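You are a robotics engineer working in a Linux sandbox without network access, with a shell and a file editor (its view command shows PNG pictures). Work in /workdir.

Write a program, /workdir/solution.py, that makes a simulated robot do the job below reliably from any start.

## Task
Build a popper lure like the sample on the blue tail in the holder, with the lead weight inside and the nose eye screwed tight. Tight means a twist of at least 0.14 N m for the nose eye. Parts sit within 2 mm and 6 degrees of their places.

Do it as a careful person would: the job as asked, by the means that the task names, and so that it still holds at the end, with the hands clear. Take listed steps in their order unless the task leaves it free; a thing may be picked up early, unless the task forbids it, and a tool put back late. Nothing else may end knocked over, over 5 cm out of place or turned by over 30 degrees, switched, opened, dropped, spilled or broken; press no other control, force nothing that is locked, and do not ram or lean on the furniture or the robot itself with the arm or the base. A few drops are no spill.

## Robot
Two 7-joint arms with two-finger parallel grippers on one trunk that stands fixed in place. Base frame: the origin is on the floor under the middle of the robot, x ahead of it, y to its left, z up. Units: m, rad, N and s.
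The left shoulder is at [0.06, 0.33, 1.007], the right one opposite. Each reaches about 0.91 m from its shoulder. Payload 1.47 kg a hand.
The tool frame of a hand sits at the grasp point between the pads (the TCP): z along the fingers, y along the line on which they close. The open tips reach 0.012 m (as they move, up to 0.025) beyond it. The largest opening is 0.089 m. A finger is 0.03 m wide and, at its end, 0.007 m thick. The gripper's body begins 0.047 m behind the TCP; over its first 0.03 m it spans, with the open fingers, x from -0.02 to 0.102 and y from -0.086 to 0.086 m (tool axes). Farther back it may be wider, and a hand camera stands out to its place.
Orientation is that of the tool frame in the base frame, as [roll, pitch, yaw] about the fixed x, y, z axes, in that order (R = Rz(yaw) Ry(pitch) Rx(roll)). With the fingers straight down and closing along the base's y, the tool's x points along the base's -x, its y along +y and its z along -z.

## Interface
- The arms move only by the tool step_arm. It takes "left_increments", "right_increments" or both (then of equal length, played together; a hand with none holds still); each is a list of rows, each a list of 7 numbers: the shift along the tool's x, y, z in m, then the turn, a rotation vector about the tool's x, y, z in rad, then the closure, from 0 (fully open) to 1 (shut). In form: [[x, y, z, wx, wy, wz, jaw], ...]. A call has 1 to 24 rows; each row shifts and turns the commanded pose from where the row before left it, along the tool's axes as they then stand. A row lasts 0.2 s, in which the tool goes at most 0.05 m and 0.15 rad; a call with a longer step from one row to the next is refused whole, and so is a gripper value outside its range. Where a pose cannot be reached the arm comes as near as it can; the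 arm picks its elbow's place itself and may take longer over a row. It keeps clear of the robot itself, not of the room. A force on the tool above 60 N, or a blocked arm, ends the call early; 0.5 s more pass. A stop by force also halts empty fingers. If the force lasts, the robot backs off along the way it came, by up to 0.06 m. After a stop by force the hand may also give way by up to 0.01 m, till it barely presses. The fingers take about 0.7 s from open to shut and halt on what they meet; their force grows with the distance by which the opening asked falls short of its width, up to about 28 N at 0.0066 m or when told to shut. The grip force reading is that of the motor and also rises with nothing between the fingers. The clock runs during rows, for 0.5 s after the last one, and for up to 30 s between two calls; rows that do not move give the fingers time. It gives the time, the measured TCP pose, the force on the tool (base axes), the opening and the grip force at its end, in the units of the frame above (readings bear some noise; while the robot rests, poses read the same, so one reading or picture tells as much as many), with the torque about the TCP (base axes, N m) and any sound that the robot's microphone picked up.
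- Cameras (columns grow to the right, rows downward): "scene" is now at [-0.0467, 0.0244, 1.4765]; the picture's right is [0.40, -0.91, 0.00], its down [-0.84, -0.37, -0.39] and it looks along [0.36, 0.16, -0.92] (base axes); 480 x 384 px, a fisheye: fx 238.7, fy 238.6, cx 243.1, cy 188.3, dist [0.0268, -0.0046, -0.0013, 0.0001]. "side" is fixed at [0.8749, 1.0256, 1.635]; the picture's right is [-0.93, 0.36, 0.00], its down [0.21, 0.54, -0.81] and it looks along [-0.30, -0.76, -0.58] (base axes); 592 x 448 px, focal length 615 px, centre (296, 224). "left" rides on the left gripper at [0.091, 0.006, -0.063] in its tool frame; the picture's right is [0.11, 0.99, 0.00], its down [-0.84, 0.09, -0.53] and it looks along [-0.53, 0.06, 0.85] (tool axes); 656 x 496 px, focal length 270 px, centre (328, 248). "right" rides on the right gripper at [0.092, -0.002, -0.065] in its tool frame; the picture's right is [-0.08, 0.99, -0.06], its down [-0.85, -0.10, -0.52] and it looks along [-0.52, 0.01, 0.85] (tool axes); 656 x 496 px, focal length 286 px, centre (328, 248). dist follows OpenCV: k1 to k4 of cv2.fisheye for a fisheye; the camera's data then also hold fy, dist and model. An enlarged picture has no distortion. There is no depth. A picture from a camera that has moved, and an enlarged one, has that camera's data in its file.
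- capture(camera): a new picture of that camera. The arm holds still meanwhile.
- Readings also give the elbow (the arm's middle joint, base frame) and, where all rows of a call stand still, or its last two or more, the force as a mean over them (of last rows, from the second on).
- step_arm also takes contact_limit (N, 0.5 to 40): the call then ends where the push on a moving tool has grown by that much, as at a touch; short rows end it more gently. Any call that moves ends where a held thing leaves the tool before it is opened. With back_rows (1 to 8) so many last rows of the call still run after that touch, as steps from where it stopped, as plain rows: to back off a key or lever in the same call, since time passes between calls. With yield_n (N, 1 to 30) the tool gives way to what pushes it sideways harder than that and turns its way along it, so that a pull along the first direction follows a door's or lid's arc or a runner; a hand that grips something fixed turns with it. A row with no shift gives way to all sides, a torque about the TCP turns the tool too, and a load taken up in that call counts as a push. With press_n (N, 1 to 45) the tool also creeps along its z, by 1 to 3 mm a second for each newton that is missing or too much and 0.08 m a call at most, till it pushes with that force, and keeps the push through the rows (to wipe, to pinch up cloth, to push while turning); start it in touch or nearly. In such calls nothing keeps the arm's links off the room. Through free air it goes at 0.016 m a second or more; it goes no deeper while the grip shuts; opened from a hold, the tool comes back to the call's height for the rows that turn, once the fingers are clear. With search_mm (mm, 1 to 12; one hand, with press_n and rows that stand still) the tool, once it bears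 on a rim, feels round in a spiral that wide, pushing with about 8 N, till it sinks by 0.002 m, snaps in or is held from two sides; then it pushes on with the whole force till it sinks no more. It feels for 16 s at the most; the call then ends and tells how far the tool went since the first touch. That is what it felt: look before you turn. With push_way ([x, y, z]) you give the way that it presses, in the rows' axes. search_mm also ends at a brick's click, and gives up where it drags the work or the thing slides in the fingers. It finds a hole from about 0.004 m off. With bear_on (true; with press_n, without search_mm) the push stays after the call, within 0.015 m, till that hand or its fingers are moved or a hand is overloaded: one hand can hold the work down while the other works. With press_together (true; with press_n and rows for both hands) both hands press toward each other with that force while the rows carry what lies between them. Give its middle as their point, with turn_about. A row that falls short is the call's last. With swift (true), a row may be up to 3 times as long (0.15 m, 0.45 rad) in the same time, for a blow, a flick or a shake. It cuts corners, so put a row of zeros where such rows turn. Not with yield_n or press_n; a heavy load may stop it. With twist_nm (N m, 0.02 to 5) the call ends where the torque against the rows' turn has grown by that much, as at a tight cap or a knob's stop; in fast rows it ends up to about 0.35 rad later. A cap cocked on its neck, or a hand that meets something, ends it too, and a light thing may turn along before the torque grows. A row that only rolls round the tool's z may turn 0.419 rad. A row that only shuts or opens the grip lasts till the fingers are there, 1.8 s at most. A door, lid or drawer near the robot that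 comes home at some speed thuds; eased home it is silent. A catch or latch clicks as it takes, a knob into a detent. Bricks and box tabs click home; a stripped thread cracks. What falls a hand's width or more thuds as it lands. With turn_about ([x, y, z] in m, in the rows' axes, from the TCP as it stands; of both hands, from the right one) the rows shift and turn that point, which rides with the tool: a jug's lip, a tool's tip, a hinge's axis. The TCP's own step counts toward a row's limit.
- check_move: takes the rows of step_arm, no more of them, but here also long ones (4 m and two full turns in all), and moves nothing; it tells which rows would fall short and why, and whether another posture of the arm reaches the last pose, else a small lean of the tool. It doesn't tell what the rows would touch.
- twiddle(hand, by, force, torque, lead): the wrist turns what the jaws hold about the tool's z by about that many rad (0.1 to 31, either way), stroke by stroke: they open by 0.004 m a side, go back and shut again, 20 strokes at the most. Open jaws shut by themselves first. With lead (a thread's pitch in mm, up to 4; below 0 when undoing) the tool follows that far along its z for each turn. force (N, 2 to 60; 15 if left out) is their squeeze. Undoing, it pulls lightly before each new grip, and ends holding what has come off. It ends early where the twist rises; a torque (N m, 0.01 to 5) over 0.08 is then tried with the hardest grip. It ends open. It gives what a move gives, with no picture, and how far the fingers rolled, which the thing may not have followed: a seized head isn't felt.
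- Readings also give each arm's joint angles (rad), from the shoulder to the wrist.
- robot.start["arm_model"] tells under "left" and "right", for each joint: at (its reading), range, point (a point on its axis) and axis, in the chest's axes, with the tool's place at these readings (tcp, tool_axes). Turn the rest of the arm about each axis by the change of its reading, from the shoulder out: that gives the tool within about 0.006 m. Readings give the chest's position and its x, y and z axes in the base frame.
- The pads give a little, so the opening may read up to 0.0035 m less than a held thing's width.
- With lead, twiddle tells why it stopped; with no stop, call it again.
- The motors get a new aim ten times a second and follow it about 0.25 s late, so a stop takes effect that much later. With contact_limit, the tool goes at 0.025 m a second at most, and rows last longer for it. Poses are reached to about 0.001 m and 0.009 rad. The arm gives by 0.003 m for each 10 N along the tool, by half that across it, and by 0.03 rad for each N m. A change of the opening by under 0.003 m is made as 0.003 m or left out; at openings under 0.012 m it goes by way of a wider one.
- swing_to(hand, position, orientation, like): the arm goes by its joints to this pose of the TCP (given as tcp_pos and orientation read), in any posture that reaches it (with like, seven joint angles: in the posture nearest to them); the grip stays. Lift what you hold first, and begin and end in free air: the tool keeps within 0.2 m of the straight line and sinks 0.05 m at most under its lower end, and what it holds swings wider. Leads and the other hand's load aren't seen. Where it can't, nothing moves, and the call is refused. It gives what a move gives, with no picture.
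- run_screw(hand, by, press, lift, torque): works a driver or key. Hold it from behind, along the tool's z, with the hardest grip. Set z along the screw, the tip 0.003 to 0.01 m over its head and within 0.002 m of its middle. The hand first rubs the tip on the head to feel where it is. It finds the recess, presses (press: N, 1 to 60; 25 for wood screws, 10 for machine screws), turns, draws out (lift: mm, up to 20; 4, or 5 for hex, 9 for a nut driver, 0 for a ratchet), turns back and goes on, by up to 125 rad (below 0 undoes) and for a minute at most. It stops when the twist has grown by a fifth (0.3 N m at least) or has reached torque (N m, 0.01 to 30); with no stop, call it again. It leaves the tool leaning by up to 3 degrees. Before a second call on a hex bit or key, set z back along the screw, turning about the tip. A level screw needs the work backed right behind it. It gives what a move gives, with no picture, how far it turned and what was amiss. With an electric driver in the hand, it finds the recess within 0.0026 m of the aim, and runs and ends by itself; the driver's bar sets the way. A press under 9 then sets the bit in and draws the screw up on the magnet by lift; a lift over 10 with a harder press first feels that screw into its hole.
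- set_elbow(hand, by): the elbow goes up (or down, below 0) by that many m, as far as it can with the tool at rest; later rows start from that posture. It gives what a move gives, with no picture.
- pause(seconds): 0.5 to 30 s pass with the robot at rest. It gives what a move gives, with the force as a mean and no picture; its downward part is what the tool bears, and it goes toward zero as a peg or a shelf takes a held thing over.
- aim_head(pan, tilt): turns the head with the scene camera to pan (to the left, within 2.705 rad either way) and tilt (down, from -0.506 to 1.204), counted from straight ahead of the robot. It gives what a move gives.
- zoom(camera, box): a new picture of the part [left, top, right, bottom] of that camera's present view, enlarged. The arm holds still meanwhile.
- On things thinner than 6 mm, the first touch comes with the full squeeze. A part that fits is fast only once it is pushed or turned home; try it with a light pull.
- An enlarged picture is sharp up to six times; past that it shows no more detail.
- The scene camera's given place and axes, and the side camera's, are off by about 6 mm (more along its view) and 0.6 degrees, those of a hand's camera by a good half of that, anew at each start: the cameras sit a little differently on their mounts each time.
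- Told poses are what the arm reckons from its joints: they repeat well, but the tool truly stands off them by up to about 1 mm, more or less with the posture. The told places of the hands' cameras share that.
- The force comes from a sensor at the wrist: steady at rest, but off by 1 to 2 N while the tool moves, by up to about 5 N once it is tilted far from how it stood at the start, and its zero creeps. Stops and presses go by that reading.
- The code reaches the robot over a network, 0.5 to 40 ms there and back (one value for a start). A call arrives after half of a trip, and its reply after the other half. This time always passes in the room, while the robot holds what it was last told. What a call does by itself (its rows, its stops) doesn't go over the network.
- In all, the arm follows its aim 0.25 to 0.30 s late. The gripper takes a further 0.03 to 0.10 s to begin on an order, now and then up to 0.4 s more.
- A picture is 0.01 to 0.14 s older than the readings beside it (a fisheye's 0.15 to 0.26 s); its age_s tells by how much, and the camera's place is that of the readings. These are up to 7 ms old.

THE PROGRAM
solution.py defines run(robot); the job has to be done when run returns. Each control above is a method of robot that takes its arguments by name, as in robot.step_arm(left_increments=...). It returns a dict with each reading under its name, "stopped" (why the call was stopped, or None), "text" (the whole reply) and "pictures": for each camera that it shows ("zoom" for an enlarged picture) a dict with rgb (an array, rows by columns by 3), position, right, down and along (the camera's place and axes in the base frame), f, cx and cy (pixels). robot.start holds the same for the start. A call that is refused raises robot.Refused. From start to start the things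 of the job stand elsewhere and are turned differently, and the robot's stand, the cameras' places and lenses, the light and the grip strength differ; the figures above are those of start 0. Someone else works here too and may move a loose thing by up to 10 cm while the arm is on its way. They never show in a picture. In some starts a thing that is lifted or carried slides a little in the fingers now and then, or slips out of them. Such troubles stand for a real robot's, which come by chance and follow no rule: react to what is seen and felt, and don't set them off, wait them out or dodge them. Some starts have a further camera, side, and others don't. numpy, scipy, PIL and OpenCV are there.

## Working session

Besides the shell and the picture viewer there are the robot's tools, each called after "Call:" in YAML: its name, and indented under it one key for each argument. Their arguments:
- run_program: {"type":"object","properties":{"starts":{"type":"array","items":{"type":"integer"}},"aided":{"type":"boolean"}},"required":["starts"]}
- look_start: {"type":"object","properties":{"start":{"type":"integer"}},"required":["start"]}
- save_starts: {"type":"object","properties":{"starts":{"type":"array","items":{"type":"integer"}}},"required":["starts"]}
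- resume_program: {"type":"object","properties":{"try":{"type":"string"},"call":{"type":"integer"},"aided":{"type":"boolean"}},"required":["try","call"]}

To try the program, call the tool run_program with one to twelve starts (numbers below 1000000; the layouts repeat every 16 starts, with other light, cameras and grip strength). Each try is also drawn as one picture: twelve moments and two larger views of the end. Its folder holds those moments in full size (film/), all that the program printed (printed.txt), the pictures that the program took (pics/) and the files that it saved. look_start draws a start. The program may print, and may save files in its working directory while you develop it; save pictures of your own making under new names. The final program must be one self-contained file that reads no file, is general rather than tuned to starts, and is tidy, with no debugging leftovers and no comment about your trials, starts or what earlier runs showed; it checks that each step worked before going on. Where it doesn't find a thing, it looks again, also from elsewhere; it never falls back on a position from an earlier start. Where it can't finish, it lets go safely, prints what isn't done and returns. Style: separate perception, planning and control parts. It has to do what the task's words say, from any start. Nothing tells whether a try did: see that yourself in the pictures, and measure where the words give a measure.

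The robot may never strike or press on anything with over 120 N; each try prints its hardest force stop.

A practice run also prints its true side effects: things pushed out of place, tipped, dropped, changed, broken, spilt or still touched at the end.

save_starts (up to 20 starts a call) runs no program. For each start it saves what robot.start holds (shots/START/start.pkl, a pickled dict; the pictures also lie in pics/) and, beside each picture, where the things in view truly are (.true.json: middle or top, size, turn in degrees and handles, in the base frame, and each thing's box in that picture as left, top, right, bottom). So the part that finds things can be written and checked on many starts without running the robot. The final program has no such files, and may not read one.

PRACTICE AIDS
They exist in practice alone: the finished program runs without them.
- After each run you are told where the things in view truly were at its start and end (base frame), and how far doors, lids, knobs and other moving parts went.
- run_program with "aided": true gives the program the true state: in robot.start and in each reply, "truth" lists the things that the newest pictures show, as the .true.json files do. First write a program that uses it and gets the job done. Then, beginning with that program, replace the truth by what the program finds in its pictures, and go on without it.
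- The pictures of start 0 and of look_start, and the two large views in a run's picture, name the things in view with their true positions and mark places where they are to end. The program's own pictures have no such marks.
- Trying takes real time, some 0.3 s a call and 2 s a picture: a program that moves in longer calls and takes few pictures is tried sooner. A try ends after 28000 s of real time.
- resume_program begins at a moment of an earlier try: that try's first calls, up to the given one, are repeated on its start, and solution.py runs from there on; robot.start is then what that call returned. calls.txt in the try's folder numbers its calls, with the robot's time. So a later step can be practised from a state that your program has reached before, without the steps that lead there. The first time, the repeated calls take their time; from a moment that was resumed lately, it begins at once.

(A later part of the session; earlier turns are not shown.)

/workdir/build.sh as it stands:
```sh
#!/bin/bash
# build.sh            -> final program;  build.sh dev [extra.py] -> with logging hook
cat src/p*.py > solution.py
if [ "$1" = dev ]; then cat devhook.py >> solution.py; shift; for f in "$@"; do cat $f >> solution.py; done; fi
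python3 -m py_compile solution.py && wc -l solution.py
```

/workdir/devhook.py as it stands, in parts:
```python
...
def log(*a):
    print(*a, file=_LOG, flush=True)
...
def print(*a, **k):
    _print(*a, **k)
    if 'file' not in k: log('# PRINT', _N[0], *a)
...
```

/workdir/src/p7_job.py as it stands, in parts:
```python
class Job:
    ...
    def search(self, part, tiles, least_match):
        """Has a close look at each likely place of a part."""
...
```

```bash
cd /workdir && cat > tmp/a5.py <<'EOF'
import re,glob,sys
for f in sorted(glob.glob('runs/%s_start*'%sys.argv[1])):
    L=[l for l in open(f+'/log.txt') if l.startswith('#')];out=''
    cur={}
    def flush():
        global out,cur
        if cur:out+='['+' '.join('%s%.2f@%s'%(k[0],v[0],v[1]) for k,v in cur.items() if v[0]<=.6)+']'
        cur={}
    for l in L:
        m=re.match(r'# (\d+) identify v\d+ (\w+) .*=> \[([\d.]+), P\(\[\s*(\S+)\s+(\S+)',l)
        if m:cur[m.group(2)]=max(cur.get(m.group(2),(0,)),(float(m.group(3)),'%d,%d'%(float(m.group(4)),float(m.group(5)))))
        elif 'find_sample' in l:flush()
        elif ' transfer ' in l and cur:flush();out+=' ; '
    flush();print(f[-3:],out[:700])
EOF
python3 tmp/a5.py '02[35]'; ./build.sh dev && OMP_NUM_THREADS=1 timeout 500 python3 t1.py | cut -c1-250
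```

```text
144 [] ; [h0.21@600,-191][] ; 
145 [] ; 
146 [] ; [l0.53@673,66] ; [][] ; [] ; [] ; [] ; 
147 [] ; 
148 [] ; [w0.31@477,21][r0.60@513,-176] ; 
149 [] ; [] ; 
150 [] ; 
151 [n0.56@544,26] ; 
152 [] ; 
157 [] ; [] ; [] ; 
153 [] ; 
154 [] ; [l0.43@633,-124][] ; [] ; [n0.50@561,79] ; [n0.39@936,-72][n0.35@668,-298][n0.43@583,376][n0.36@902,-69][n0.37@624,-338][n0.44@583,375][n0.38@938,-72][n0.33@670,-306][n0.45@583,376][n0.37@942,-72][n0.37@624,-338][n0.46@584,376][n0.38@928,-71][n0.39@624,-338][n0.43@584,379]
155 [] ; [] ; 
156 [] ; [w0.42@564,-322 h0.22@583,-289][] ; 
158 [] ; 
159 [n0.57@620,128] ; 
160 [] ; 
161 [] ; [] ; 
162 [] ; [] ; [] ; 
163 [] ; 
164 [] ; [w0.36@476,19][][] ; [][] ; [][] ; [] ; 
166 [n0.59@555,30] ; [] ; 
1703 solution.py
 0 cal8 tab4 | L 36/38> 34/38 r56 1s | L  3/25>  4/25 r22 1s | L -6/10>  4/10 r43 0s | L -3/25>  4/25 r38 1s | RELAYL -35/50> -82/50 r 6 | L -65/0> -42/100 r61 5s side 21/72 str L 49/36 flat R1R2L0L0L0L0L0L0L0L0L0L0L0L0L0L0R0R0
 1 cal7 tab4 | L -33/38> -34/38 r 6 2s | L -27/25> -4/25 r47 1s | L -34/38> -19/38 r15 0s | L -11/25> -4/25 r34 1s | R -35/0> -45/100 r69 2s side -35/72 str R 40/36 flat R0R1L0L0L0L0L0L0L0R0R0R0R0R0R0R0R0R0
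 2 cal8 tab4 | L 34/38> 31/38 r30 1s | R 28/25>  5/25 r13 1s | L 14/25>  1/25 r18 1s | R -22/25>  5/25 r37 1s | L -90/0> -29/100 r34 3s side 34/72 str L 41/36 flat R0R1L0L0L0L0L0L0L0L0L0L0L0R0R0R0R0R0
 3 cal8 tab4 | L -33/38> -34/38 r33 1s | L 29/25> -4/25 r17 1s | L -14/10> -4/10 r 4 0s | L 23/25> 10/25 r90 1s | R -76/0> -33/100 r72 1s side -40/72 str R 47/36 flat R0R0L0L0L0L0L0L0L0L0R0R0R0R0R0R0R0R0
 4 cal7 tab3 | L 33/38> 32/38 r50 1s | R 90/38> -28/38 r 9 1s | R  4/0>  1/0 r10 0s | R 49/25>  1/25 r56 1s | L 126/0> 33/100 r83 2s side 41/72 str L 42/36 flat R0L0L0L0L0L0L0L0L0L0L0L0L0R0R0R0R0R0
 5 cal8 tab3 | L -30/38> -29/38 r12 1s | L -37/25>  1/25 r23 1s | L -25/0>  0/0 r14 0s | L 35/25>  1/25 r50 1s | RELAYL 18/25> 58/25 r15 | L 57/0> 32/100 r54 3s side 29/72 str L 41/36 flat L0L0L0L0L0L0L0L0L0L0L0L0L0L0L0L0L0L0
 6 cal8 tab4 | L 28/38> 29/38 r14 1s | L -27/25>  0/25 r28 1s | L -35/10>  0/10 r41 1s | L -19/25>  0/25 r51 1s | RELAYL -32/38> -48/38 r20 | L 131/0> 30/100 r102 2s side 30/72 str L 49/36 flat L0L0L0L0L0L0L0L0L0L0L0L0L0L0L0L0R0R0
 7 cal7 tab4 | L 46/38> 39/38 r20 1s | L -4/25> -5/25 r28 1s | L 40/10> -5/10 r29 0s | L -20/25> -5/25 r57 1s | L 144/0> 40/100 r32 2s side 28/72 str L 44/36 flat R0L0L0L0L0L0L0L0L0L0L0L0L0L0L0L0R0R0
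 8 cal8 tab4 | L -34/38> -36/38 r77 1s | L 74/38> 23/38 r10 1s | L -3/10> -6/10 r33 0s | L -21/25> -6/25 r14 1s | RELAYL 53/38> 53/38 r14 | L-126/0> -37/100 r94 3s side 26/72 str L 43/36 flat R0L0L0L0L0L0L0L0L0L0L0L0L0L0L0L0R0R0
 9 cal7 tab4 | L -33/38> -24/38 r 3 1s | L -21/25>  5/25 r43 1s | L 57/50> 35/50 r 9 0s | L -21/25>  5/25 r39 1s | L 19/0> 82/100 r82 2s side 43/72 str L 40/36 flat R2R3L0L0L0L0L0L0L0L0L0L0L0L0L0R0R0R1
10 cal8 tab3 | R 33/38> 23/38 r50 1s | R -4/25> -7/25 r57 2s | R 31/25> -7/25 r28 1s | R 23/38>  7/38 r26 1s | RELAYR 44/50> 57/50 r 4 | L 117/0> 31/100 r117 3s side 39/72 str R 48/36 flat R0R0R1R2L0L0L0L0L0L0R0R0R0R0R0R0R0R0
11 cal7 tab4 | L -39/38> -24/38 r24 1s | L  5/25>  5/25 r14 1s | L -17/25>  5/25 r54 1s | L  5/25>  5/25 r56 1s | RELAYR -59/50> -50/50 r19 | R -49/0> -49/100 r38 4s side -34/72 str R 47/36 flat R0R1R2L0L0L0L0L0L0L0R0R0R0R0R0R0R0R0
12 cal8 tab4 | R 45/38> 31/38 r11 1s | L -56/25> -1/25 r19 1s | L -3/10> -1/10 r60 1s | L 17/25> -1/25 r24 1s | RELAYR 86/25> 11/25 r 5 | L-108/0> -32/100 r54 2s side 31/72 str L 48/36 flat R0R0L0L0L0L0L0L0L0L0L0L0L0L0L0R0R0R0
13 cal8 tab4 | R 41/50> 32/50 r10 1s | R -1/25>  2/25 r20 1s | L -39/25> -5/25 r15 1s | L  4/25> -5/25 r44 1s | RELAYR 68/25> -10/25 r30 | L-132/0> -36/100 r35 2s side 28/72 str L 44/36 flat R1R2R3R4L0L0L0L0L0L0L0L0L0R0R0R0R0R0
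14 cal8 tab4 | RELAYL-152/-25>-129/-25 r 3 | L -39/38> -37/38 r32 2s | L 35/25> -7/25 r38 1s | L -33/10> -7/10 r13 1s | L -29/25> -7/25 r21 1s | L -28/0> -54/100 r61 1s side 30/72 str L 42/36 flat R0L0L0L0L0L0L0L0L0L0L0L0L0L0L0L0L0R0
15 cal8 tab4 | L -28/38> -34/38 r43 1s | L -75/50> -34/50 r12 1s | R 49/50> 31/50 r12 0s | L -4/25> -4/25 r29 1s | RELAYL -96/38> -99/38 r 5 | L 79/0> 26/100 r49 1s side 24/72 str L 45/36 flat R1R2L0L0L0L0L0L0L0L0L0L0L0L0L0R0R0R0
```

```bash
cd /workdir && OMP_NUM_THREADS=1 timeout 570 python3 mock.py 2>&1 | grep -v "^The lure"
```

```text
0 427 calls 672 s; cpu 9 (-0.44, 40) (0.123, 15, 'right') [1.0, 1.0]
1 387 calls 632 s; cpu 7 (-0.44, 41) (0.149, 59, 'left') [0.0, 1.0]
2 431 calls 699 s; cpu 8 (-0.44, 39) (0.081, 169, 'left') [1.0, -179.0]
3 405 calls 644 s; cpu 6 (-0.44, 39) (0.161, 163, 'left') [0.0, 1.0]
4 387 calls 639 s; cpu 8 (-0.464, 179) (0.064, 367, 'left') [1.0, 0.0]
5 410 calls 659 s; cpu 8 (-0.44, 39) (0.14, 214, 'left') [1.0, 0.0]
22 427 calls 679 s; cpu 7 (-0.44, 39) (0.144, 109, 'left') [1.0, 1.0]
7 382 calls 614 s; cpu 7 (-0.44, 41) (0.111, 206, 'left') [1.0, -180.0]
8 437 calls 704 s; cpu 8 (-0.44, 39) (0.061, 235, 'left') [1.0, -179.0]
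57 424 calls 683 s; cpu 7 (-0.44, 41) (0.103, 248, 'left') [1.0, 1.0]
26 423 calls 692 s; cpu 9 (-0.446, 93) (0.033, 64, 'left') [1.0, 1.0]
11 434 calls 700 s; cpu 9 (-0.44, 40) (0.131, 237, 'right') [1.0, -179.0]
12 444 calls 723 s; cpu 8 (-0.44, 39) (0.092, 251, 'right') [1.0, -179.0]
13 427 calls 711 s; cpu 9 (-0.44, 40) (0.126, 63, 'left') [1.0, 1.0]
14 427 calls 683 s; cpu 8 (-0.44, 39) (0.104, 146, 'left') [1.0, -179.0]
31 435 calls 700 s; cpu 6 (-0.44, 40) (0.148, 15, 'right') [1.0, -179.0]
```

```bash
cd /workdir && OMP_NUM_THREADS=1 timeout 570 python3 t5.py 0 200 | cut -c1-110
```

```text
0 lay13 lead weight tilt0 rel [-30. -47.] yaw -51 near holder 4  NONE 1s
1 lay7 white body tilt87 rel [ -5. -67.] yaw 118 near holder 2  push push OK 6s
2 lay13 hook collar tilt0 rel [-23.  77.] yaw 67 near holder 19  push push push OK 6s
15 lay14 lead weight tilt0 rel [-43. -18.] yaw -101 near holder 10  NONE 1s
18 lay14 red head tilt88 rel [31. 97.] yaw -33 near sample 1  push NONE 6s
26 lay13 white body tilt87 rel [-55.  21.] yaw -131 near holder 1  relay white body OK 32s
28 lay10 red head tilt88 rel [-22.  86.] yaw -136 near holder 16  relay red head OK 16s
30 lay1 lead weight tilt90 rel [-9. 48.] yaw 117 near holder 2  NONE 0s
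40 lay8 lead weight tilt90 rel [36. 92.] yaw 171 near sample 2  push NONE 1s
44 lay10 nose eye tilt100 rel [-49.  -7.] yaw 58 near holder 8  push relay nose eye OK 16s
46 lay8 white body tilt87 rel [ 32. -84.] yaw 19 near sample 2  NONE 2s
48 lay2 red head tilt88 rel [-59. -72.] yaw 137 near holder 24  relay red head OK 19s
50 lay12 lead weight tilt90 rel [ 41. -54.] yaw 23 near sample 2  NONE 1s
55 lay15 lead weight tilt90 rel [-42.  70.] yaw 97 near nose eye 2  NONE 1s
60 lay2 lead weight tilt90 rel [ 74. 133.] yaw -11 near sample 10  NONE 0s
68 lay7 red head tilt88 rel [ 7. 72.] yaw -19 near holder 5  NONE 2s
70 lay10 lead weight tilt90 rel [ 11. -46.] yaw 74 near holder 2  NONE 0s
76 lay9 white body tilt87 rel [-55. -10.] yaw 52 near holder 2  push push OK 7s
91 lay11 white body tilt87 rel [ -5. -64.] yaw 109 near holder 1  NONE 1s
93 lay15 red head tilt180 rel [ 25. 162.] yaw -4 near sample 28  push push push push push push NONE 17s
96 lay13 white body tilt87 rel [-48. -40.] yaw 33 near holder 2  push push OK 4s
97 lay2 hook collar tilt0 rel [12. 77.] yaw 146 near sample 14  NONE 2s
100 lay12 lead weight tilt90 rel [ -0. -46.] yaw -82 near holder 2  NONE 0s
105 lay4 lead weight tilt90 rel [-19. 119.] yaw 71 near hook collar 2  NONE 1s
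108 lay0 red head tilt88 rel [143. 130.] yaw -54 near sample 10  push NONE 2s
109 lay8 nose eye tilt100 rel [ 14. -58.] yaw 54 near holder 7  push push OK 5s
110 lay9 lead weight tilt90 rel [17. 51.] yaw 24 near holder 2  NONE 0s
113 lay4 red head tilt180 rel [ -93. -142.] yaw 178 near holder 102  push push push push push push NONE 18s
118 lay6 red head tilt88 rel [13. 69.] yaw -62 near holder 2  NONE 1s
119 lay6 nose eye tilt100 rel [-42. -15.] yaw -157 near holder 7  push push OK 3s
120 lay5 lead weight tilt90 rel [-28. -41.] yaw -164 near holder 2  NONE 0s
123 lay0 red head tilt88 rel [132. 152.] yaw -27 near sample 19  push NONE 6s
125 lay7 lead weight tilt90 rel [-27. -99.] yaw -77 near white body 2  NONE 0s
128 lay11 red head tilt88 rel [-23. -75.] yaw -28 near holder 8  relay red head OK 51s
129 lay8 nose eye tilt0 rel [ 23. -80.] yaw 16 near sample 22  push push OK 3s
131 lay7 white body tilt180 rel [-19. -65.] yaw -38 near holder 7  push push push push push push NONE 18s
134 lay12 nose eye tilt100 rel [-43.  -8.] yaw 14 near holder 7  push push OK 4s
136 lay15 white body tilt87 rel [-7. 91.] yaw 54 near sample 19  NONE 2s
145 lay8 lead weight tilt90 rel [-75. 137.] yaw 97 near hook collar 1  NONE 0s
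148 lay1 red head tilt180 rel [-107.  -49.] yaw -2 near nose eye 46  push push push push push push NONE 18s
150 lay8 lead weight tilt90 rel [ 1. 70.] yaw -63 near holder 23  push push OK 2s
155 lay1 lead weight tilt90 rel [-4. 81.] yaw 50 near holder 33  push push push push push push NONE 7s
166 lay14 white body tilt87 rel [-53. -12.] yaw 156 near holder 2  push push push OK 11s
171 lay12 white body tilt87 rel [15. 83.] yaw 128 near sample 4  NONE 1s
```

Call:
run_program:
  starts: [165,167,168,169,170,171,172,173,174,175,176,154]

```text
start 165: the program ran to its end; ended at 709 s after 446 calls; force stops 0; side effects: none; picture: runs/026_start165/film.png
truly, at the start (base frame, m): lead weight middle [0.514, 0.032, 0.801], turned -34.0 degrees; white lure body middle [0.506, 0.135, 0.814], turned -46.0 degrees; silver hook collar middle [0.623, 0.262, 0.795], turned 102.0 degrees; red lure head middle [0.553, 0.215, 0.815], turned -38.0 degrees; nose eye middle [0.642, -0.049, 0.796], turned 76.0 degrees; blue lure tail middle [0.619, 0.081, 0.879], turned -83.0 degrees
truly, at the end (base frame, m): lead weight middle [0.619, 0.081, 0.863], turned -28.0 degrees; white lure body middle [0.619, 0.08, 0.887], turned -13.0 degrees; silver hook collar middle [0.619, 0.077, 0.913], turned -84.0 degrees; red lure head middle [0.619, 0.081, 0.941], turned -84.0 degrees; nose eye middle [0.619, 0.081, 0.972], turned 52.0 degrees; blue lure tail middle [0.619, 0.081, 0.879], turned -86.0 degrees; lure sample middle [0.718, 0.094, 0.816], turned -80.0 degrees; tackle drawer middle [0.646, 0.206, 0.672], slid to 0.0 (shut 0.0, open 0.32); blue tub lid middle [0.846, 0.239, 0.848], turned -92.0 degrees; measuring jug middle [0.883, 0.04, 0.864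], turned 109.0 degrees; white rinse tub middle [0.846, 0.239, 0.821], turned -92.0 degrees; nail brush middle [0.784, 0.398, 0.808], turned -35.0 degrees
truly, parts that move: tackle drawer slides from 0 (shut) to 320 (open) mm: 0 at the start, 0 to 0 on the way, 0 at the end; tool drawer slides from 0 (shut) to 320 (open) mm: 0 at the start, 0 to 0 on the way, 0 at the end
The lure is built and its nose eye is tight.

start 167: the program ran to its end; ended at 679 s after 427 calls; force stops 0; side effects: none; picture: runs/026_start167/film.png
truly, at the start (base frame, m): lead weight middle [0.58, 0.038, 0.802], turned -28.0 degrees; white lure body middle [0.637, -0.052, 0.814], turned -128.0 degrees; silver hook collar middle [0.572, 0.171, 0.796], turned -111.0 degrees; red lure head middle [0.636, 0.207, 0.816], turned 88.0 degrees; nose eye middle [0.535, 0.04, 0.797], turned -156.0 degrees; blue lure tail middle [0.652, 0.072, 0.88], turned -89.0 degrees; lure sample middle [0.732, 0.066, 0.817], turned -88.0 degrees
truly, at the end (base frame, m): lead weight middle [0.652, 0.072, 0.864], turned -28.0 degrees; white lure body middle [0.652, 0.072, 0.887], turned -131.0 degrees; silver hook collar middle [0.653, 0.068, 0.914], turned -91.0 degrees; red lure head middle [0.653, 0.072, 0.942], turned 89.0 degrees; nose eye middle [0.652, 0.072, 0.973], turned 64.0 degrees; blue lure tail middle [0.652, 0.072, 0.88], turned -91.0 degrees; lure sample middle [0.732, 0.066, 0.817], turned -88.0 degrees; tackle drawer middle [0.691, 0.195, 0.673], slid to 0.0 (shut 0.0, open 0.32); measuring jug middle [0.896, -0.023, 0.864], turned 150.0 degrees; blue tub lid middle [0.896, 0.218, 0.849], turned -93.0 degrees; white rinse tub middle [0.896,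 0.218, 0.822], turned -93.0 degrees
truly, parts that move: tackle drawer slides from 0 (shut) to 320 (open) mm: 0 at the start, 0 to 0 on the way, 0 at the end
The lure is built and its nose eye is tight.

start 168: the program ran to its end; ended at 895 s after 606 calls; force stops 0; side effects: none; picture: runs/026_start168/film.png
truly, at the start (base frame, m): lead weight middle [0.608, 0.325, 0.816], turned 130.0 degrees; white lure body middle [0.664, 0.014, 0.829], turned -178.0 degrees; silver hook collar middle [0.578, 0.202, 0.81], turned 178.0 degrees; red lure head middle [0.564, 0.019, 0.83], turned 22.0 degrees; nose eye middle [0.695, -0.049, 0.811], turned -68.0 degrees; blue lure tail middle [0.654, 0.093, 0.894], turned -88.0 degrees
truly, at the end (base frame, m): lead weight middle [0.654, 0.093, 0.878], turned 160.0 degrees; white lure body middle [0.654, 0.094, 0.902], turned -118.0 degrees; silver hook collar middle [0.654, 0.089, 0.928], turned -90.0 degrees; red lure head middle [0.653, 0.094, 0.956], turned -90.0 degrees; nose eye middle [0.654, 0.093, 0.988], turned -3.0 degrees; blue lure tail middle [0.654, 0.093, 0.894], turned -90.0 degrees; lure sample middle [0.743, 0.094, 0.831], turned -90.0 degrees; tackle drawer middle [0.691, 0.216, 0.687], slid to 0.0 (shut 0.0, open 0.32); measuring jug middle [0.883, 0.038, 0.879], turned 149.0 degrees; blue tub lid middle [0.9, 0.24, 0.863], turned -97.0 degrees; white rinse tub middle [0.9, 0.24, 0.836], turned -97.0 degrees
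truly, parts that move: tackle drawer slides from 0 (shut) to 320 (open) mm: 0 at the start, 0 to 0 on the way, 0 at the end; drive head switch turns from 0 (shut) to 48 (open) degrees: -0 at the start, -0 to -0 on the way, -0 at the end; tool drawer slides from 0 (shut) to 320 (open) mm: 0 at the start, 0 to 0 on the way, 0 at the end
Setback with the lead weight: it slipped out of the fingers.
Setback with the lead weight: the fingers did not get hold of it.
Setback with the nose eye: it is no longer where it was.
The lure is built and its nose eye is tight.

start 169: the program ran to its end; ended at 714 s after 454 calls; force stops 0; side effects: none; picture: runs/026_start169/film.png
truly, at the start (base frame, m): lead weight middle [0.71, 0.237, 0.8], turned 3.0 degrees; white lure body middle [0.619, 0.034, 0.813], turned -94.0 degrees; silver hook collar middle [0.705, 0.049, 0.794], turned 169.0 degrees; red lure head middle [0.642, 0.26, 0.814], turned -88.0 degrees; nose eye middle [0.651, 0.337, 0.795], turned 111.0 degrees
truly, at the end (base frame, m): lead weight middle [0.714, 0.135, 0.862], turned 6.0 degrees; white lure body middle [0.714, 0.135, 0.886], turned -93.0 degrees; silver hook collar middle [0.714, 0.131, 0.912], turned -87.0 degrees; red lure head middle [0.714, 0.135, 0.94], turned -88.0 degrees; nose eye middle [0.714, 0.135, 0.972], turned 107.0 degrees; blue lure tail middle [0.714, 0.135, 0.878], turned -88.0 degrees; lure sample middle [0.819, 0.126, 0.815], turned -84.0 degrees; tackle drawer middle [0.746, 0.259, 0.671], slid to 0.0 (shut 0.0, open 0.32); blue tub lid middle [0.934, 0.286, 0.847], turned -86.0 degrees; white rinse tub middle [0.934, 0.286, 0.82], turned -86.0 degrees; measuring jug middle [1.001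, 0.099, 0.863], turned 116.0 degrees
truly, parts that move: tackle drawer slides from 0 (shut) to 320 (open) mm: 0 at the start, 0 to 0 on the way, 0 at the end; tool drawer slides from 0 (shut) to 320 (open) mm: 40 at the start, 40 to 40 on the way, 40 at the end
Setback with the lead weight: the fingers did not get hold of it.
The lure is built and its nose eye is tight.

start 170: the program ran to its end; ended at 71 s after 65 calls; force stops 0; side effects: none; picture: runs/026_start170/film.png
truly, at the start (base frame, m): lead weight middle [0.68, -0.24, 0.81], turned -138.0 degrees; white lure body middle [0.617, 0.159, 0.823], turned 127.0 degrees; silver hook collar middle [0.603, -0.037, 0.804], turned -75.0 degrees; red lure head middle [0.712, 0.066, 0.824], turned 10.0 degrees; nose eye middle [0.642, -0.131, 0.805], turned 153.0 degrees
truly, at the end (base frame, m): lead weight middle [0.68, -0.24, 0.81], turned -138.0 degrees; white lure body middle [0.617, 0.159, 0.823], turned 127.0 degrees; silver hook collar middle [0.603, -0.037, 0.804], turned -75.0 degrees; red lure head middle [0.712, 0.066, 0.824], turned 10.0 degrees; nose eye middle [0.642, -0.131, 0.805], turned 153.0 degrees; blue lure tail middle [0.707, -0.106, 0.888], turned -93.0 degrees; lure sample middle [0.798, -0.075, 0.825], turned -82.0 degrees; measuring jug middle [0.954, -0.199, 0.873], turned 87.0 degrees; blue tub lid middle [0.945, 0.015, 0.857], turned -93.0 degrees; white rinse tub middle [0.945, 0.015, 0.83], turned -93.0 degrees; tackle drawer middle [0.756, 0.013, 0.681], slid to 0.0 (shut 0.0, open 0.32); nail brush middle [0.938, 0.16, 0.817], turned 9.0 degrees
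truly, parts that move: tackle drawer slides from 0 (shut) to 320 (open) mm: 0 at the start, 0 to 0 on the way, 0 at the end
Stopped: the left hand stopped short (for no given reason).
Stopped: the left hand stopped short (for no given reason).
Not mounted: lead weight, white body, hook collar, red head, nose eye

start 171: the program ran to its end; ended at 804 s after 495 calls; force stops 0; side effects: none; picture: runs/026_start171/film.png
truly, at the start (base frame, m): lead weight middle [0.706, 0.138, 0.803], turned 154.0 degrees; white lure body middle [0.683, -0.061, 0.815], turned -57.0 degrees; silver hook collar middle [0.698, 0.202, 0.797], turned 151.0 degrees; red lure head middle [0.6, -0.05, 0.817], turned 135.0 degrees; nose eye middle [0.641, 0.091, 0.797], turned 67.0 degrees
truly, at the end (base frame, m): lead weight middle [0.71, 0.045, 0.865], turned 162.0 degrees; white lure body middle [0.71, 0.045, 0.888], turned -34.0 degrees; silver hook collar middle [0.71, 0.041, 0.915], turned -95.0 degrees; red lure head middle [0.71, 0.046, 0.942], turned 87.0 degrees; nose eye middle [0.71, 0.045, 0.974], turned 22.0 degrees; blue lure tail middle [0.71, 0.045, 0.881], turned -96.0 degrees; lure sample middle [0.813, 0.034, 0.818], turned -91.0 degrees; tackle drawer middle [0.758, 0.164, 0.674], slid to 0.0 (shut 0.0, open 0.32); blue tub lid middle [0.967, 0.143, 0.85], turned -70.0 degrees; white rinse tub middle [0.967, 0.143, 0.823], turned -70.0 degrees; measuring jug middle [0.987, -0.062, 0.865], turned 96.0 degrees
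truly, parts that move: tackle drawer slides from 0 (shut) to 320 (open) mm: 0 at the start, 0 to 0 on the way, 0 at the end
Setback with the nose eye: it slipped out of the fingers.
The lure is built and its nose eye is tight.

start 172: the program ran to its end; ended at 736 s after 449 calls; force stops 0; side effects: none; picture: runs/026_start172/film.png
truly, at the start (base frame, m): lead weight middle [0.724, -0.093, 0.814], turned -70.0 degrees; white lure body middle [0.593, 0.181, 0.827], turned 93.0 degrees; silver hook collar middle [0.654, 0.281, 0.808], turned 172.0 degrees; red lure head middle [0.607, 0.125, 0.828], turned 87.0 degrees; nose eye middle [0.613, -0.028, 0.809], turned 25.0 degrees; blue lure tail middle [0.666, 0.033, 0.893], turned -88.0 degrees
truly, at the end (base frame, m): lead weight middle [0.666, 0.033, 0.876], turned -56.0 degrees; white lure body middle [0.666, 0.033, 0.9], turned 123.0 degrees; silver hook collar middle [0.666, 0.028, 0.926], turned -87.0 degrees; red lure head middle [0.666, 0.033, 0.954], turned 91.0 degrees; nose eye middle [0.666, 0.033, 0.986], turned 1.0 degrees; blue lure tail middle [0.666, 0.033, 0.892], turned -90.0 degrees; lure sample middle [0.765, 0.066, 0.829], turned -89.0 degrees; tackle drawer middle [0.643, 0.154, 0.685], slid to 0.0596 (shut 0.0, open 0.32); measuring jug middle [0.92, 0.009, 0.877], turned 166.0 degrees; blue tub lid middle [0.915, 0.188, 0.861], turned -77.0 degrees; white rinse tub middle [0.915, 0.188, 0.834], turned -77.0 degrees; nail brush middle [0.843, 0.331, 0.821], turned 23.0 degrees
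truly, parts that move: tackle drawer slides from 0 (shut) to 320 (open) mm: 59.6 at the start, 59.6 to 59.6 on the way, 59.6 at the end; drive head switch turns from 0 (shut) to 48 (open) degrees: -0 at the start, -0 to -0 on the way, -0 at the end; tool drawer slides from 0 (shut) to 320 (open) mm: 0 at the start, 0 to 0 on the way, 0 at the end
The lure is built and its nose eye is tight.

start 173: the program ran to its end; ended at 831 s after 489 calls; force stops 0; side effects: none; picture: runs/026_start173/film.png
truly, at the start (base frame, m): lead weight middle [0.687, -0.042, 0.814], turned -144.0 degrees; white lure body middle [0.626, -0.002, 0.827], turned 104.0 degrees; silver hook collar middle [0.717, 0.19, 0.808], turned -22.0 degrees; red lure head middle [0.649, 0.121, 0.828], turned -30.0 degrees; nose eye middle [0.689, -0.116, 0.809], turned -3.0 degrees
truly, at the end (base frame, m): lead weight middle [0.733, 0.02, 0.876], turned -174.0 degrees; white lure body middle [0.733, 0.02, 0.9], turned 95.0 degrees; silver hook collar middle [0.732, 0.016, 0.926], turned -97.0 degrees; red lure head middle [0.733, 0.021, 0.954], turned -95.0 degrees; nose eye middle [0.733, 0.02, 0.985], turned -9.0 degrees; blue lure tail middle [0.733, 0.02, 0.892], turned -99.0 degrees; lure sample middle [0.821, 0.01, 0.829], turned -86.0 degrees; tackle drawer middle [0.757, 0.139, 0.685], slid to 0.0307 (shut 0.0, open 0.32); blue tub lid middle [0.964, 0.13, 0.861], turned -83.0 degrees; white rinse tub middle [0.964, 0.13, 0.834], turned -83.0 degrees; measuring jug middle [0.998, -0.04, 0.877], turned 153.0 degrees
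truly, parts that move: tackle drawer slides from 0 (shut) to 320 (open) mm: 30.7 at the start, 30.7 to 30.7 on the way, 30.7 at the end
Setback with the nose eye: it is tight but not down on the head.
The lure is built and its nose eye is tight.

start 174: the program ran to its end; ended at 595 s after 566 calls; force stops 0; side effects: none; picture: runs/026_start174/film.png
truly, at the start (base frame, m): lead weight middle [0.577, 0.06, 0.809], turned -135.0 degrees; white lure body middle [0.508, 0.065, 0.821], turned 50.0 degrees; silver hook collar middle [0.601, -0.043, 0.803], turned 126.0 degrees; red lure head middle [0.603, 0.159, 0.823], turned 43.0 degrees; nose eye middle [0.542, 0.244, 0.804], turned 51.0 degrees; blue lure tail middle [0.631, 0.057, 0.887], turned -93.0 degrees
truly, at the end (base frame, m): lead weight middle [0.631, 0.056, 0.871], turned -98.0 degrees; white lure body middle [0.171, -0.022, 0.069], turned -90.0 degrees; silver hook collar middle [0.601, -0.043, 0.803], turned 126.0 degrees; red lure head middle [0.603, 0.159, 0.823], turned 43.0 degrees; nose eye middle [0.542, 0.244, 0.804], turned 51.0 degrees; blue lure tail middle [0.631, 0.057, 0.887], turned -93.0 degrees; lure sample middle [0.738, 0.073, 0.824], turned -92.0 degrees; tackle drawer middle [0.652, 0.177, 0.68], slid to 0.0253 (shut 0.0, open 0.32); measuring jug middle [0.864, -0.047, 0.871], turned 112.0 degrees; blue tub lid middle [0.867, 0.181, 0.856], turned -93.0 degrees; white rinse tub middle [0.867, 0.181, 0.829], turned -93.0 degrees
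truly, parts that move: tackle drawer slides from 0 (shut) to 320 (open) mm: 25.3 at the start, 25.3 to 25.3 on the way, 25.3 at the end
Setback with the white body: it slipped out of the fingers.
Setback with the white body: no grip on it leads to the wire.
Setback with the white body: it slipped out of the fingers.
Setback with the white body: no grip on it leads to the wire.
Setback with the white body: no grip on it leads to the wire.
Setback with the white body: no grip on it leads to the wire.
Setback with the white body: it is not to be seen.
Setback with the white body: it is not to be seen.
Setback with the white body: it is not to be seen.
Stopped: the white body could not be mounted.
Not mounted: white body, hook collar, red head, nose eye

start 175: the program ran to its end; ended at 759 s after 449 calls; force stops 0; side effects: none; picture: runs/026_start175/film.png
truly, at the start (base frame, m): lead weight middle [0.57, 0.191, 0.809], turned 31.0 degrees; white lure body middle [0.689, 0.153, 0.822], turned -166.0 degrees; silver hook collar middle [0.653, 0.032, 0.803], turned 125.0 degrees; red lure head middle [0.731, 0.278, 0.823], turned 141.0 degrees; nose eye middle [0.627, 0.143, 0.804], turned 156.0 degrees
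truly, at the end (base frame, m): lead weight middle [0.689, 0.091, 0.871], turned 21.0 degrees; white lure body middle [0.689, 0.091, 0.895], turned -132.0 degrees; silver hook collar middle [0.689, 0.087, 0.921], turned -86.0 degrees; red lure head middle [0.689, 0.091, 0.949], turned 95.0 degrees; nose eye middle [0.689, 0.091, 0.981], turned 74.0 degrees; blue lure tail middle [0.689, 0.091, 0.887], turned -87.0 degrees; lure sample middle [0.784, 0.084, 0.824], turned -78.0 degrees; tackle drawer middle [0.718, 0.217, 0.68], slid to 0.0 (shut 0.0, open 0.32); blue tub lid middle [0.925, 0.221, 0.856], turned -70.0 degrees; white rinse tub middle [0.925, 0.221, 0.829], turned -70.0 degrees; measuring jug middle [0.981, 0.031, 0.872], turned 133.0 degrees
truly, parts that move: tackle drawer slides from 0 (shut) to 320 (open) mm: 0 at the start, 0 to 0 on the way, 0 at the end; tool drawer slides from 0 (shut) to 320 (open) mm: 0 at the start, 0 to 0 on the way, 0 at the end
The lure is built and its nose eye is tight.

start 176: the program ran to its end; ended at 716 s after 460 calls; force stops 0; side effects: none; picture: runs/026_start176/film.png
truly, at the start (base frame, m): lead weight middle [0.562, 0.246, 0.812], turned -33.0 degrees; white lure body middle [0.62, 0.04, 0.825], turned 171.0 degrees; silver hook collar middle [0.639, 0.351, 0.806], turned 175.0 degrees; red lure head middle [0.732, 0.314, 0.826], turned -65.0 degrees; nose eye middle [0.632, 0.176, 0.807], turned 55.0 degrees; blue lure tail middle [0.684, 0.125, 0.89], turned -89.0 degrees
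truly, at the end (base frame, m): lead weight middle [0.684, 0.125, 0.874], turned -34.0 degrees; white lure body middle [0.684, 0.125, 0.898], turned -175.0 degrees; silver hook collar middle [0.684, 0.121, 0.924], turned -90.0 degrees; red lure head middle [0.684, 0.126, 0.952], turned -92.0 degrees; nose eye middle [0.684, 0.125, 0.983], turned -17.0 degrees; blue lure tail middle [0.684, 0.125, 0.89], turned -91.0 degrees; lure sample middle [0.769, 0.133, 0.827], turned -99.0 degrees; tackle drawer middle [0.677, 0.246, 0.683], slid to 0.0453 (shut 0.0, open 0.32); measuring jug middle [0.904, 0.039, 0.875], turned 148.0 degrees; blue tub lid middle [0.91, 0.266, 0.859], turned -89.0 degrees; white rinse tub middle [0.91, 0.266, 0.832], turned -89.0 degrees
truly, parts that move: tackle drawer slides from 0 (shut) to 320 (open) mm: 45.3 at the start, 45.3 to 45.3 on the way, 45.3 at the end; tool drawer slides from 0 (shut) to 320 (open) mm: 0 at the start, 0 to 0 on the way, 0 at the end
The lure is built and its nose eye is tight.

start 154: the program ran to its end; ended at 757 s after 553 calls; force stops 0; side effects: none; picture: runs/026_start154/film.png
truly, at the start (base frame, m): lead weight middle [0.68, -0.24, 0.81], turned -138.0 degrees; white lure body middle [0.617, 0.159, 0.823], turned 127.0 degrees; silver hook collar middle [0.603, -0.037, 0.804], turned -75.0 degrees; red lure head middle [0.712, 0.066, 0.824], turned 10.0 degrees; nose eye middle [0.643, -0.13, 0.805], turned 153.0 degrees
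truly, at the end (base frame, m): lead weight middle [0.707, -0.106, 0.872], turned -129.0 degrees; white lure body middle [0.707, -0.106, 0.896], turned 127.0 degrees; silver hook collar middle [0.707, -0.11, 0.922], turned -93.0 degrees; red lure head middle [0.184, -0.059, 0.07], turned -123.0 degrees; nose eye middle [0.643, -0.13, 0.805], turned 153.0 degrees; blue lure tail middle [0.707, -0.106, 0.888], turned -93.0 degrees; lure sample middle [0.798, -0.075, 0.825], turned -82.0 degrees; tackle drawer middle [0.756, 0.013, 0.681], slid to 0.0 (shut 0.0, open 0.32); measuring jug middle [0.954, -0.199, 0.873], turned 87.0 degrees; blue tub lid middle [0.945, 0.015, 0.857], turned -93.0 degrees; white rinse tub middle [0.945, 0.015, 0.83], turned -93.0 degrees; nail brush middle [0.938, 0.16, 0.817], turned 9.0 degrees
truly, parts that move: tackle drawer slides from 0 (shut) to 320 (open) mm: 0 at the start, 0 to 0 on the way, 0 at the end; tool drawer slides from 0 (shut) to 320 (open) mm: 0 at the start, 0 to 0 on the way, 0 at the end
Setback with the white body: it slipped out of the fingers.
Setback with the red head: it slipped out of the fingers.
Setback with the red head: it is not to be seen.
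Setback with the red head: it is not to be seen.
Setback with the red head: it is not to be seen.
Setback with the red head: it is not to be seen.
Setback with the red head: it is not to be seen.
Setback with the red head: it is not to be seen.
Setback with the red head: it is not to be seen.
Setback with the red head: it is not to be seen.
Stopped: the red head could not be mounted.
Not mounted: red head, nose eye
```

```bash
cd /workdir; tail -42 runs/026_start170/log.txt | grep -v " pause \| zoom " | cut -c1-220
```

```text
# 54 sight_wire v53 v54 P([ 707.  -105.8  873.9] yaw86.5 tilt0.0) => [[v53, [ 712.4 -106.1  877.6]], [v54, [ 712.7 -106.1  977.6]]] 0.1s
55 t60.6 step_ l 1 rows [  1.4  26.1 -30.8   0.  -52.4   0. ]  -> p [ 671.6  -59.4 1069.6] F [-0.8, -0.2, -1.7] T [-0.05, -0.1, 0.07] w88.9 g 0.0  
   J [ 0.41  0.64  0.04  1.04  0.51  1.14 -1.08] E [ 258.  243. 1212.] 
56 t62.5 step_ l 6 rows [ -61.5   56.7  -43.1  450.5    0.  -643.4]  -> p [ 582.5  -22.3 1073.4] F [-0.7, -0.2, 0.0] T [0.02, -0.09, 0.04] w88.9 g 0.1  
   J [ 0.74  0.1  -0.16  1.88  0.04  0.56 -0.03] E [ 124.  282. 1294.] 
57 t63.4 step_ l 1 rows [-14.5   0.   20.7   0.   87.3   0. ]  -> p [ 582.4  -22.  1048.1] F [-1.1, -0.5, -0.3] T [0.05, -0.13, 0.11] w88.9 g 0.1  
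   J [ 0.74  0.09 -0.15  2.01  0.04  0.34 -0.03] E [ 123.  283. 1294.] 
# 60 sight_wire v59 v60 P([ 707.  -105.8  873.9] yaw86.5 tilt0.0) => [[v59, [ 711.1 -101.8  877.1]], [v60, [ 711.3 -101.6  977.1]]] 0.1s
61 t65.5 step_ l 1 rows [ 16.2   0.  -19.3   0.  -87.3   0. ]  -> p [ 582.5  -21.8 1072.7] F [-0.9, -0.3, -0.2] T [0.04, -0.12, 0.07] w88.9 g 0.0  
   J [ 0.74  0.1  -0.15  1.87  0.03  0.56 -0.02] E [ 125.  282. 1294.] 
62 t67.5 step_ l 6 rows [  67.1   46.4   46.9  450.5    0.  -643.3]  -> p [ 651.6  -90.4 1073.3] F [-0.6, -0.4, 0.0] T [0.05, -0.07, 0.03] w88.9 g 0.2  
   J [ 0.98  0.66 -0.38  1.05 -0.27  1.09  0.99] E [ 198.  161. 1209.] 
63 t68.6 swing l   -> p [ 651.4  -90.3 1073.5] F [-0.3, 0.1, 0.1] T [-0.01, -0.03, -0.01] w88.9 g 0.0  
   J [ 0.76  0.64 -0.    1.03 -0.54  1.15  1.09] E [ 217.  182. 1212.] like [ 0.75  0.63  0.    1.04 -0.54  1.14  1.09] off 0.01
64 t69.4 step_ l 1 rows [ 0.2 26.1 30.8  0.  52.4  0. ]  -> p [ 673.9 -112.1 1053. ] F [-0.6, -0.1, 1.5] T [-0.01, 0.02, 0.0] w88.9 g 0.1  
   J [ 0.78  0.77 -0.03  0.89 -0.57  1.13  1.12] E [ 233.  161. 1180.] 
# PRINT 64 Stopped: the left hand stopped short (for no given reason).
# PRINT 64 Stopped: the left hand stopped short (for no given reason).
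# PRINT 64 Not mounted: lead weight, white body, hook collar, red head, nose eye
Traceback (most recent call last):
  File "solution.py", line 1700, in run
    if job.bench: job.travel(next(job.planner.side_viewpoints()), FULL_OPENING); job.hand.look()
                  ~~~~~~~~~~^^^^^^^^^^^^^^^^^^^^^^^^^^^^^^^^^^^^^^^^^^^^^^^^^^^
  File "solution.py", line 1321, in travel
    self.rise()
    ~~~~~~~~~^^
  File "solution.py", line 1316, in rise
    self.hand.go(over)
    ~~~~~~~~~~~~^^^^^^
  File "solution.py", line 1181, in go
    self.check_arrival(goals[-1], self.move(*goals, **manner))
    ~~~~~~~~~~~~~~~~~~^^^^^^^^^^^^^^^^^^^^^^^^^^^^^^^^^^^^^^^^
  File "solution.py", line 1177, in check_arrival
    raise Setback(f"the {self.side} hand stopped short ({stopped or 'for no given reason'})")
<run_path>.Setback: the left hand stopped short (for no given reason)

# real time 89 s
```

View /workdir/runs/026_start170/film.png

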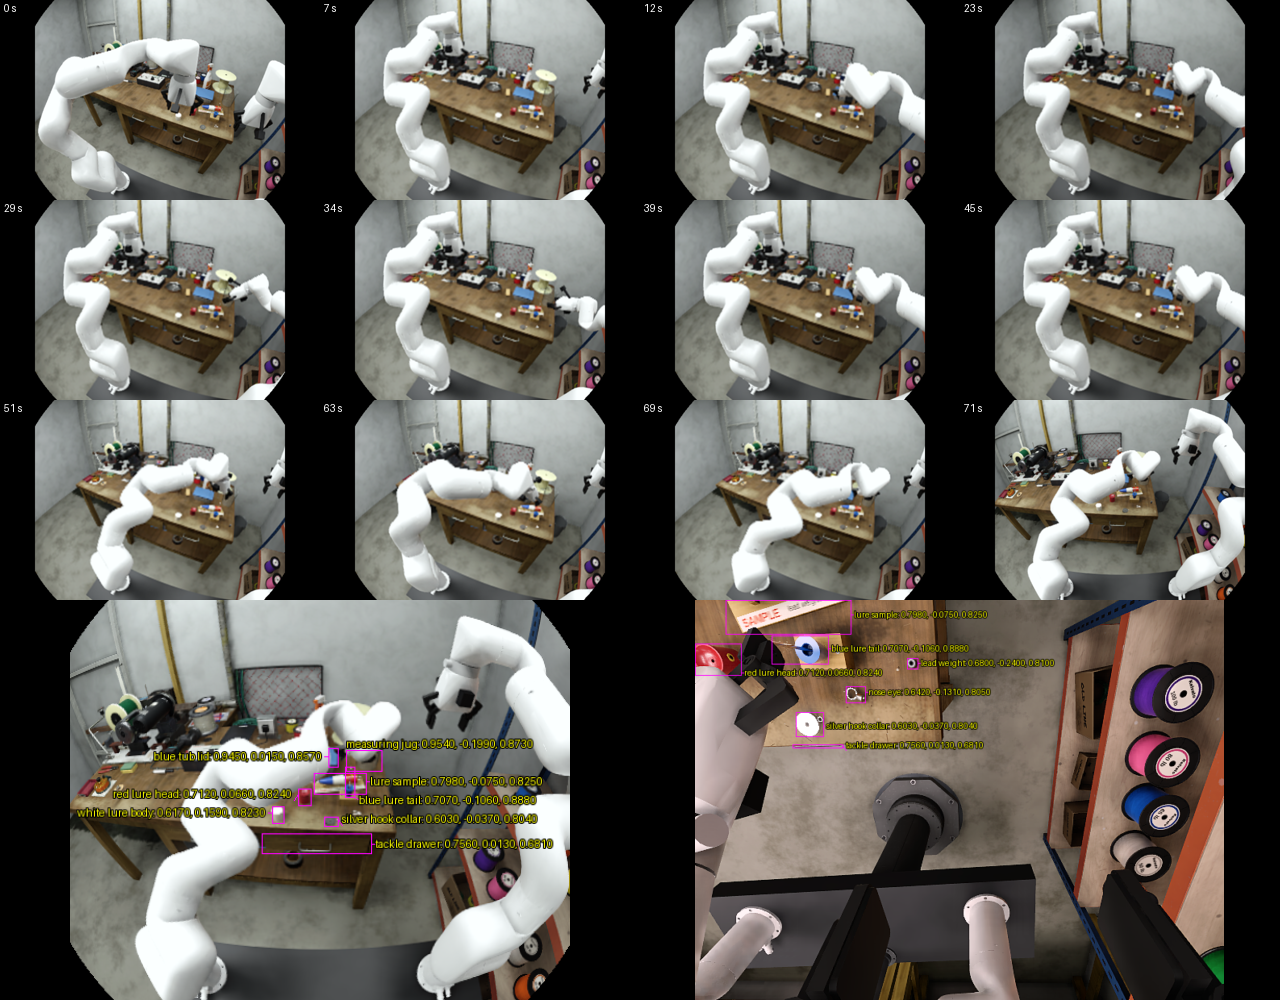

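```bash
cd /workdir && cat > tmp/slips.py <<'EOF'
import re,glob,sys
import numpy as np
def P(l):return np.array([float(x) for x in re.search(r'-> p \[(.*?)\]',l).group(1).split()])
for f in sorted(glob.glob('runs/%s_start*'%sys.argv[1])):
    L=[l for l in open(f+'/log.txt') if not l.startswith('   J')]
    for i,l in enumerate(L):
        if 'left the tool' in l and not l.startswith('#'):
            j=i
            while not re.search(r'2 rows \[0\. 0\. 0\. 0\. 0\. 0\.\]',L[j].replace('-','').replace('[ ','[').replace('  ',' ')):j-=1
            tr=[x for x in L[:i] if ' transfer ' in x][-1];name=re.search(r'transfer  (\w+ \w+)',tr).group(1)
            src=re.search(r'=> \[[\d.]+, P\((.*?)\)',[x for x in L[:i] if 'find_resting' in x][-1]).group(1)
            tail=re.search(r'P\(\[(.*?)\]',[x for x in L if 'find_sample' in x][0]).group(1)
            T=lambda x:float(re.search(r' t([\d.]+)',x).group(1))
            nxt=[]
            for x in L[i:]:
                if ' transfer ' in x:break
                m=re.search(r'identify v\d+ '+name+r'.*=> \[([\d.]+), P\((.*?)\)',x)
                if m:nxt.append((float(m.group(1)),m.group(2)))
            print(f[5:8],f[-3:],l.split()[0],name[:5],'relay' if 'False' in tr else '','dt %.1f'%(T(l)-T(L[j])),'moved',(P(l)-P(L[j])).round(),'lean',180-round(float(re.search(r'tilt([\d.]+)',tr).group(1))),'tail',tail[:12],'src',src,'->',max(nxt) if nxt else None)
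EOF
python3 tmp/slips.py '02[356]'
```

```text
023 146 102 lead   dt 5.4 moved [ -35. -131.  175.] lean 38 tail 686.6 -21.8  src [713.7 146.5 800.9] yaw0.0 tilt0.0 -> (0.527, '[673.5  66.5 807.9] yaw-6.0 tilt90.0')
023 146 211 hook   dt 2.0 moved [ -4. -20.  77.] lean 25 tail 686.6 -21.8  src [677.6  88.3 800.9] yaw-173.6 tilt0.0 -> (0.63, '[677.2  69.5 800.9] yaw178.6 tilt0.0')
023 146 359 nose   dt 3.7 moved [44. -8. 45.] lean 0 tail 686.6 -21.8  src [584.   59.6 808.5] yaw-31.4 tilt100.0 -> (0.637, '[598.2  32.  808.5] yaw25.2 tilt100.0')
023 146 395 nose   dt 2.0 moved [11. 27. 18.] lean 0 tail 686.6 -21.8  src [ 582.2 -141.9  809.3] yaw-3.6 tilt100.0 -> (0.696, '[ 589.1 -134.   809.3] yaw-10.4 tilt100.0')
023 146 414 nose   dt 2.7 moved [14. 34. 24.] lean 0 tail 686.6 -21.8  src [ 588.8 -133.1  809.3] yaw-9.8 tilt100.0 -> (0.673, '[ 595.  -119.5  809.3] yaw-1.9 tilt100.0')
023 157 270 nose  relay dt 9.5 moved [-44. 239.  50.] lean 25 tail 732.4  19.9  src [690.9 -98.9 812.1] yaw-3.4 tilt100.0 -> (0.672, '[660.5  83.1 812.1] yaw-75.7 tilt100.0')
025 154 142 lead   dt 2.5 moved [-37.  54.  47.] lean 38 tail  707.4 -105. src [ 771.4 -228.8  800.2] yaw0.0 tilt0.0 -> (0.791, '[ 738.4 -178.6  800.2] yaw0.0 tilt0.0')
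025 154 298 nose  relay dt 7.8 moved [-20. 260. 155.] lean 50 tail  707.4 -105. src [ 634.8 -144.4  807.7] yaw151.6 tilt100.0 -> (0.502, '[561.1  79.5 807.7] yaw68.5 tilt100.0')
025 162 255 nose   dt 6.7 moved [ 64. -11. 155.] lean 0 tail 686.3 -20.8  src [583.5  60.1 809. ] yaw-31.2 tilt100.0 -> (0.688, '[629.3   5.4 809. ] yaw38.1 tilt100.0')
025 164 206 hook   dt 2.2 moved [  8. -18.  45.] lean 10 tail 619.3 -65.1  src [569.   37.4 796.2] yaw9.5 tilt0.0 -> (0.694, '[573.2  25.  796.2] yaw25.4 tilt0.0')
025 164 243 hook   dt 1.6 moved [ 3. -9. 46.] lean 10 tail 619.3 -65.1  src [573.7  25.6 796.2] yaw25.1 tilt0.0 -> (0.686, '[573.5  21.6 796.2] yaw29.0 tilt0.0')
025 164 405 nose   dt 1.4 moved [ -0. -16.  15.] lean 0 tail 619.3 -65.1  src [586.7  75.7 803.8] yaw-166.9 tilt100.0 -> (0.654, '[580.8  70.5 803.8] yaw-174.8 tilt100.0')
025 166 154 hook   dt 3.8 moved [ 51. -84. 114.] lean 10 tail 629.2  60.1  src [527.3 202.6 799.3] yaw84.0 tilt0.0 -> (0.641, '[601.1 132.4 799.3] yaw65.8 tilt0.0')
026 154 123 white  dt 2.7 moved [ 16. -73.  54.] lean 25 tail  707.2 -104. src [616.8 159.1 800. ] yaw0.0 tilt0.0 -> (0.966, '[640.3  90.7 800. ] yaw0.0 tilt0.0')
026 154 209 red h  dt 3.9 moved [-17. -92. 116.] lean 25 tail  707.2 -104. src [711.7  65.8 800. ] yaw0.0 tilt0.0 -> None
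026 168 98 lead   dt 1.7 moved [  9. -55.  25.] lean 38 tail 653.9  92.7  src [607.8 324.2 805.5] yaw0.0 tilt0.0 -> (0.564, '[617.  294.4 812.5] yaw83.3 tilt90.0')
026 171 258 nose   dt 3.4 moved [32. 42. 44.] lean 0 tail 710.3  45.3  src [584.8 -43.1 800.6] yaw68.1 tilt100.0 -> (0.746, '[632.8 -15.7 800.6] yaw83.8 tilt100.0')
026 174 137 white  dt 4.1 moved [ 69.   6. 185.] lean 25 tail 631.   56.7  src [508.5  65.2 798.4] yaw0.0 tilt0.0 -> (0.682, '[573.5 118.6 817. ] yaw-145.4 tilt87.0')
026 174 198 white  dt 3.7 moved [ 17.  -2. 110.] lean 25 tail 631.   56.7  src [563.2  42.  817. ] yaw-163.3 tilt87.0 -> (0.687, '[547.1  16.2 843.4] yaw0.0 tilt180.0')
```

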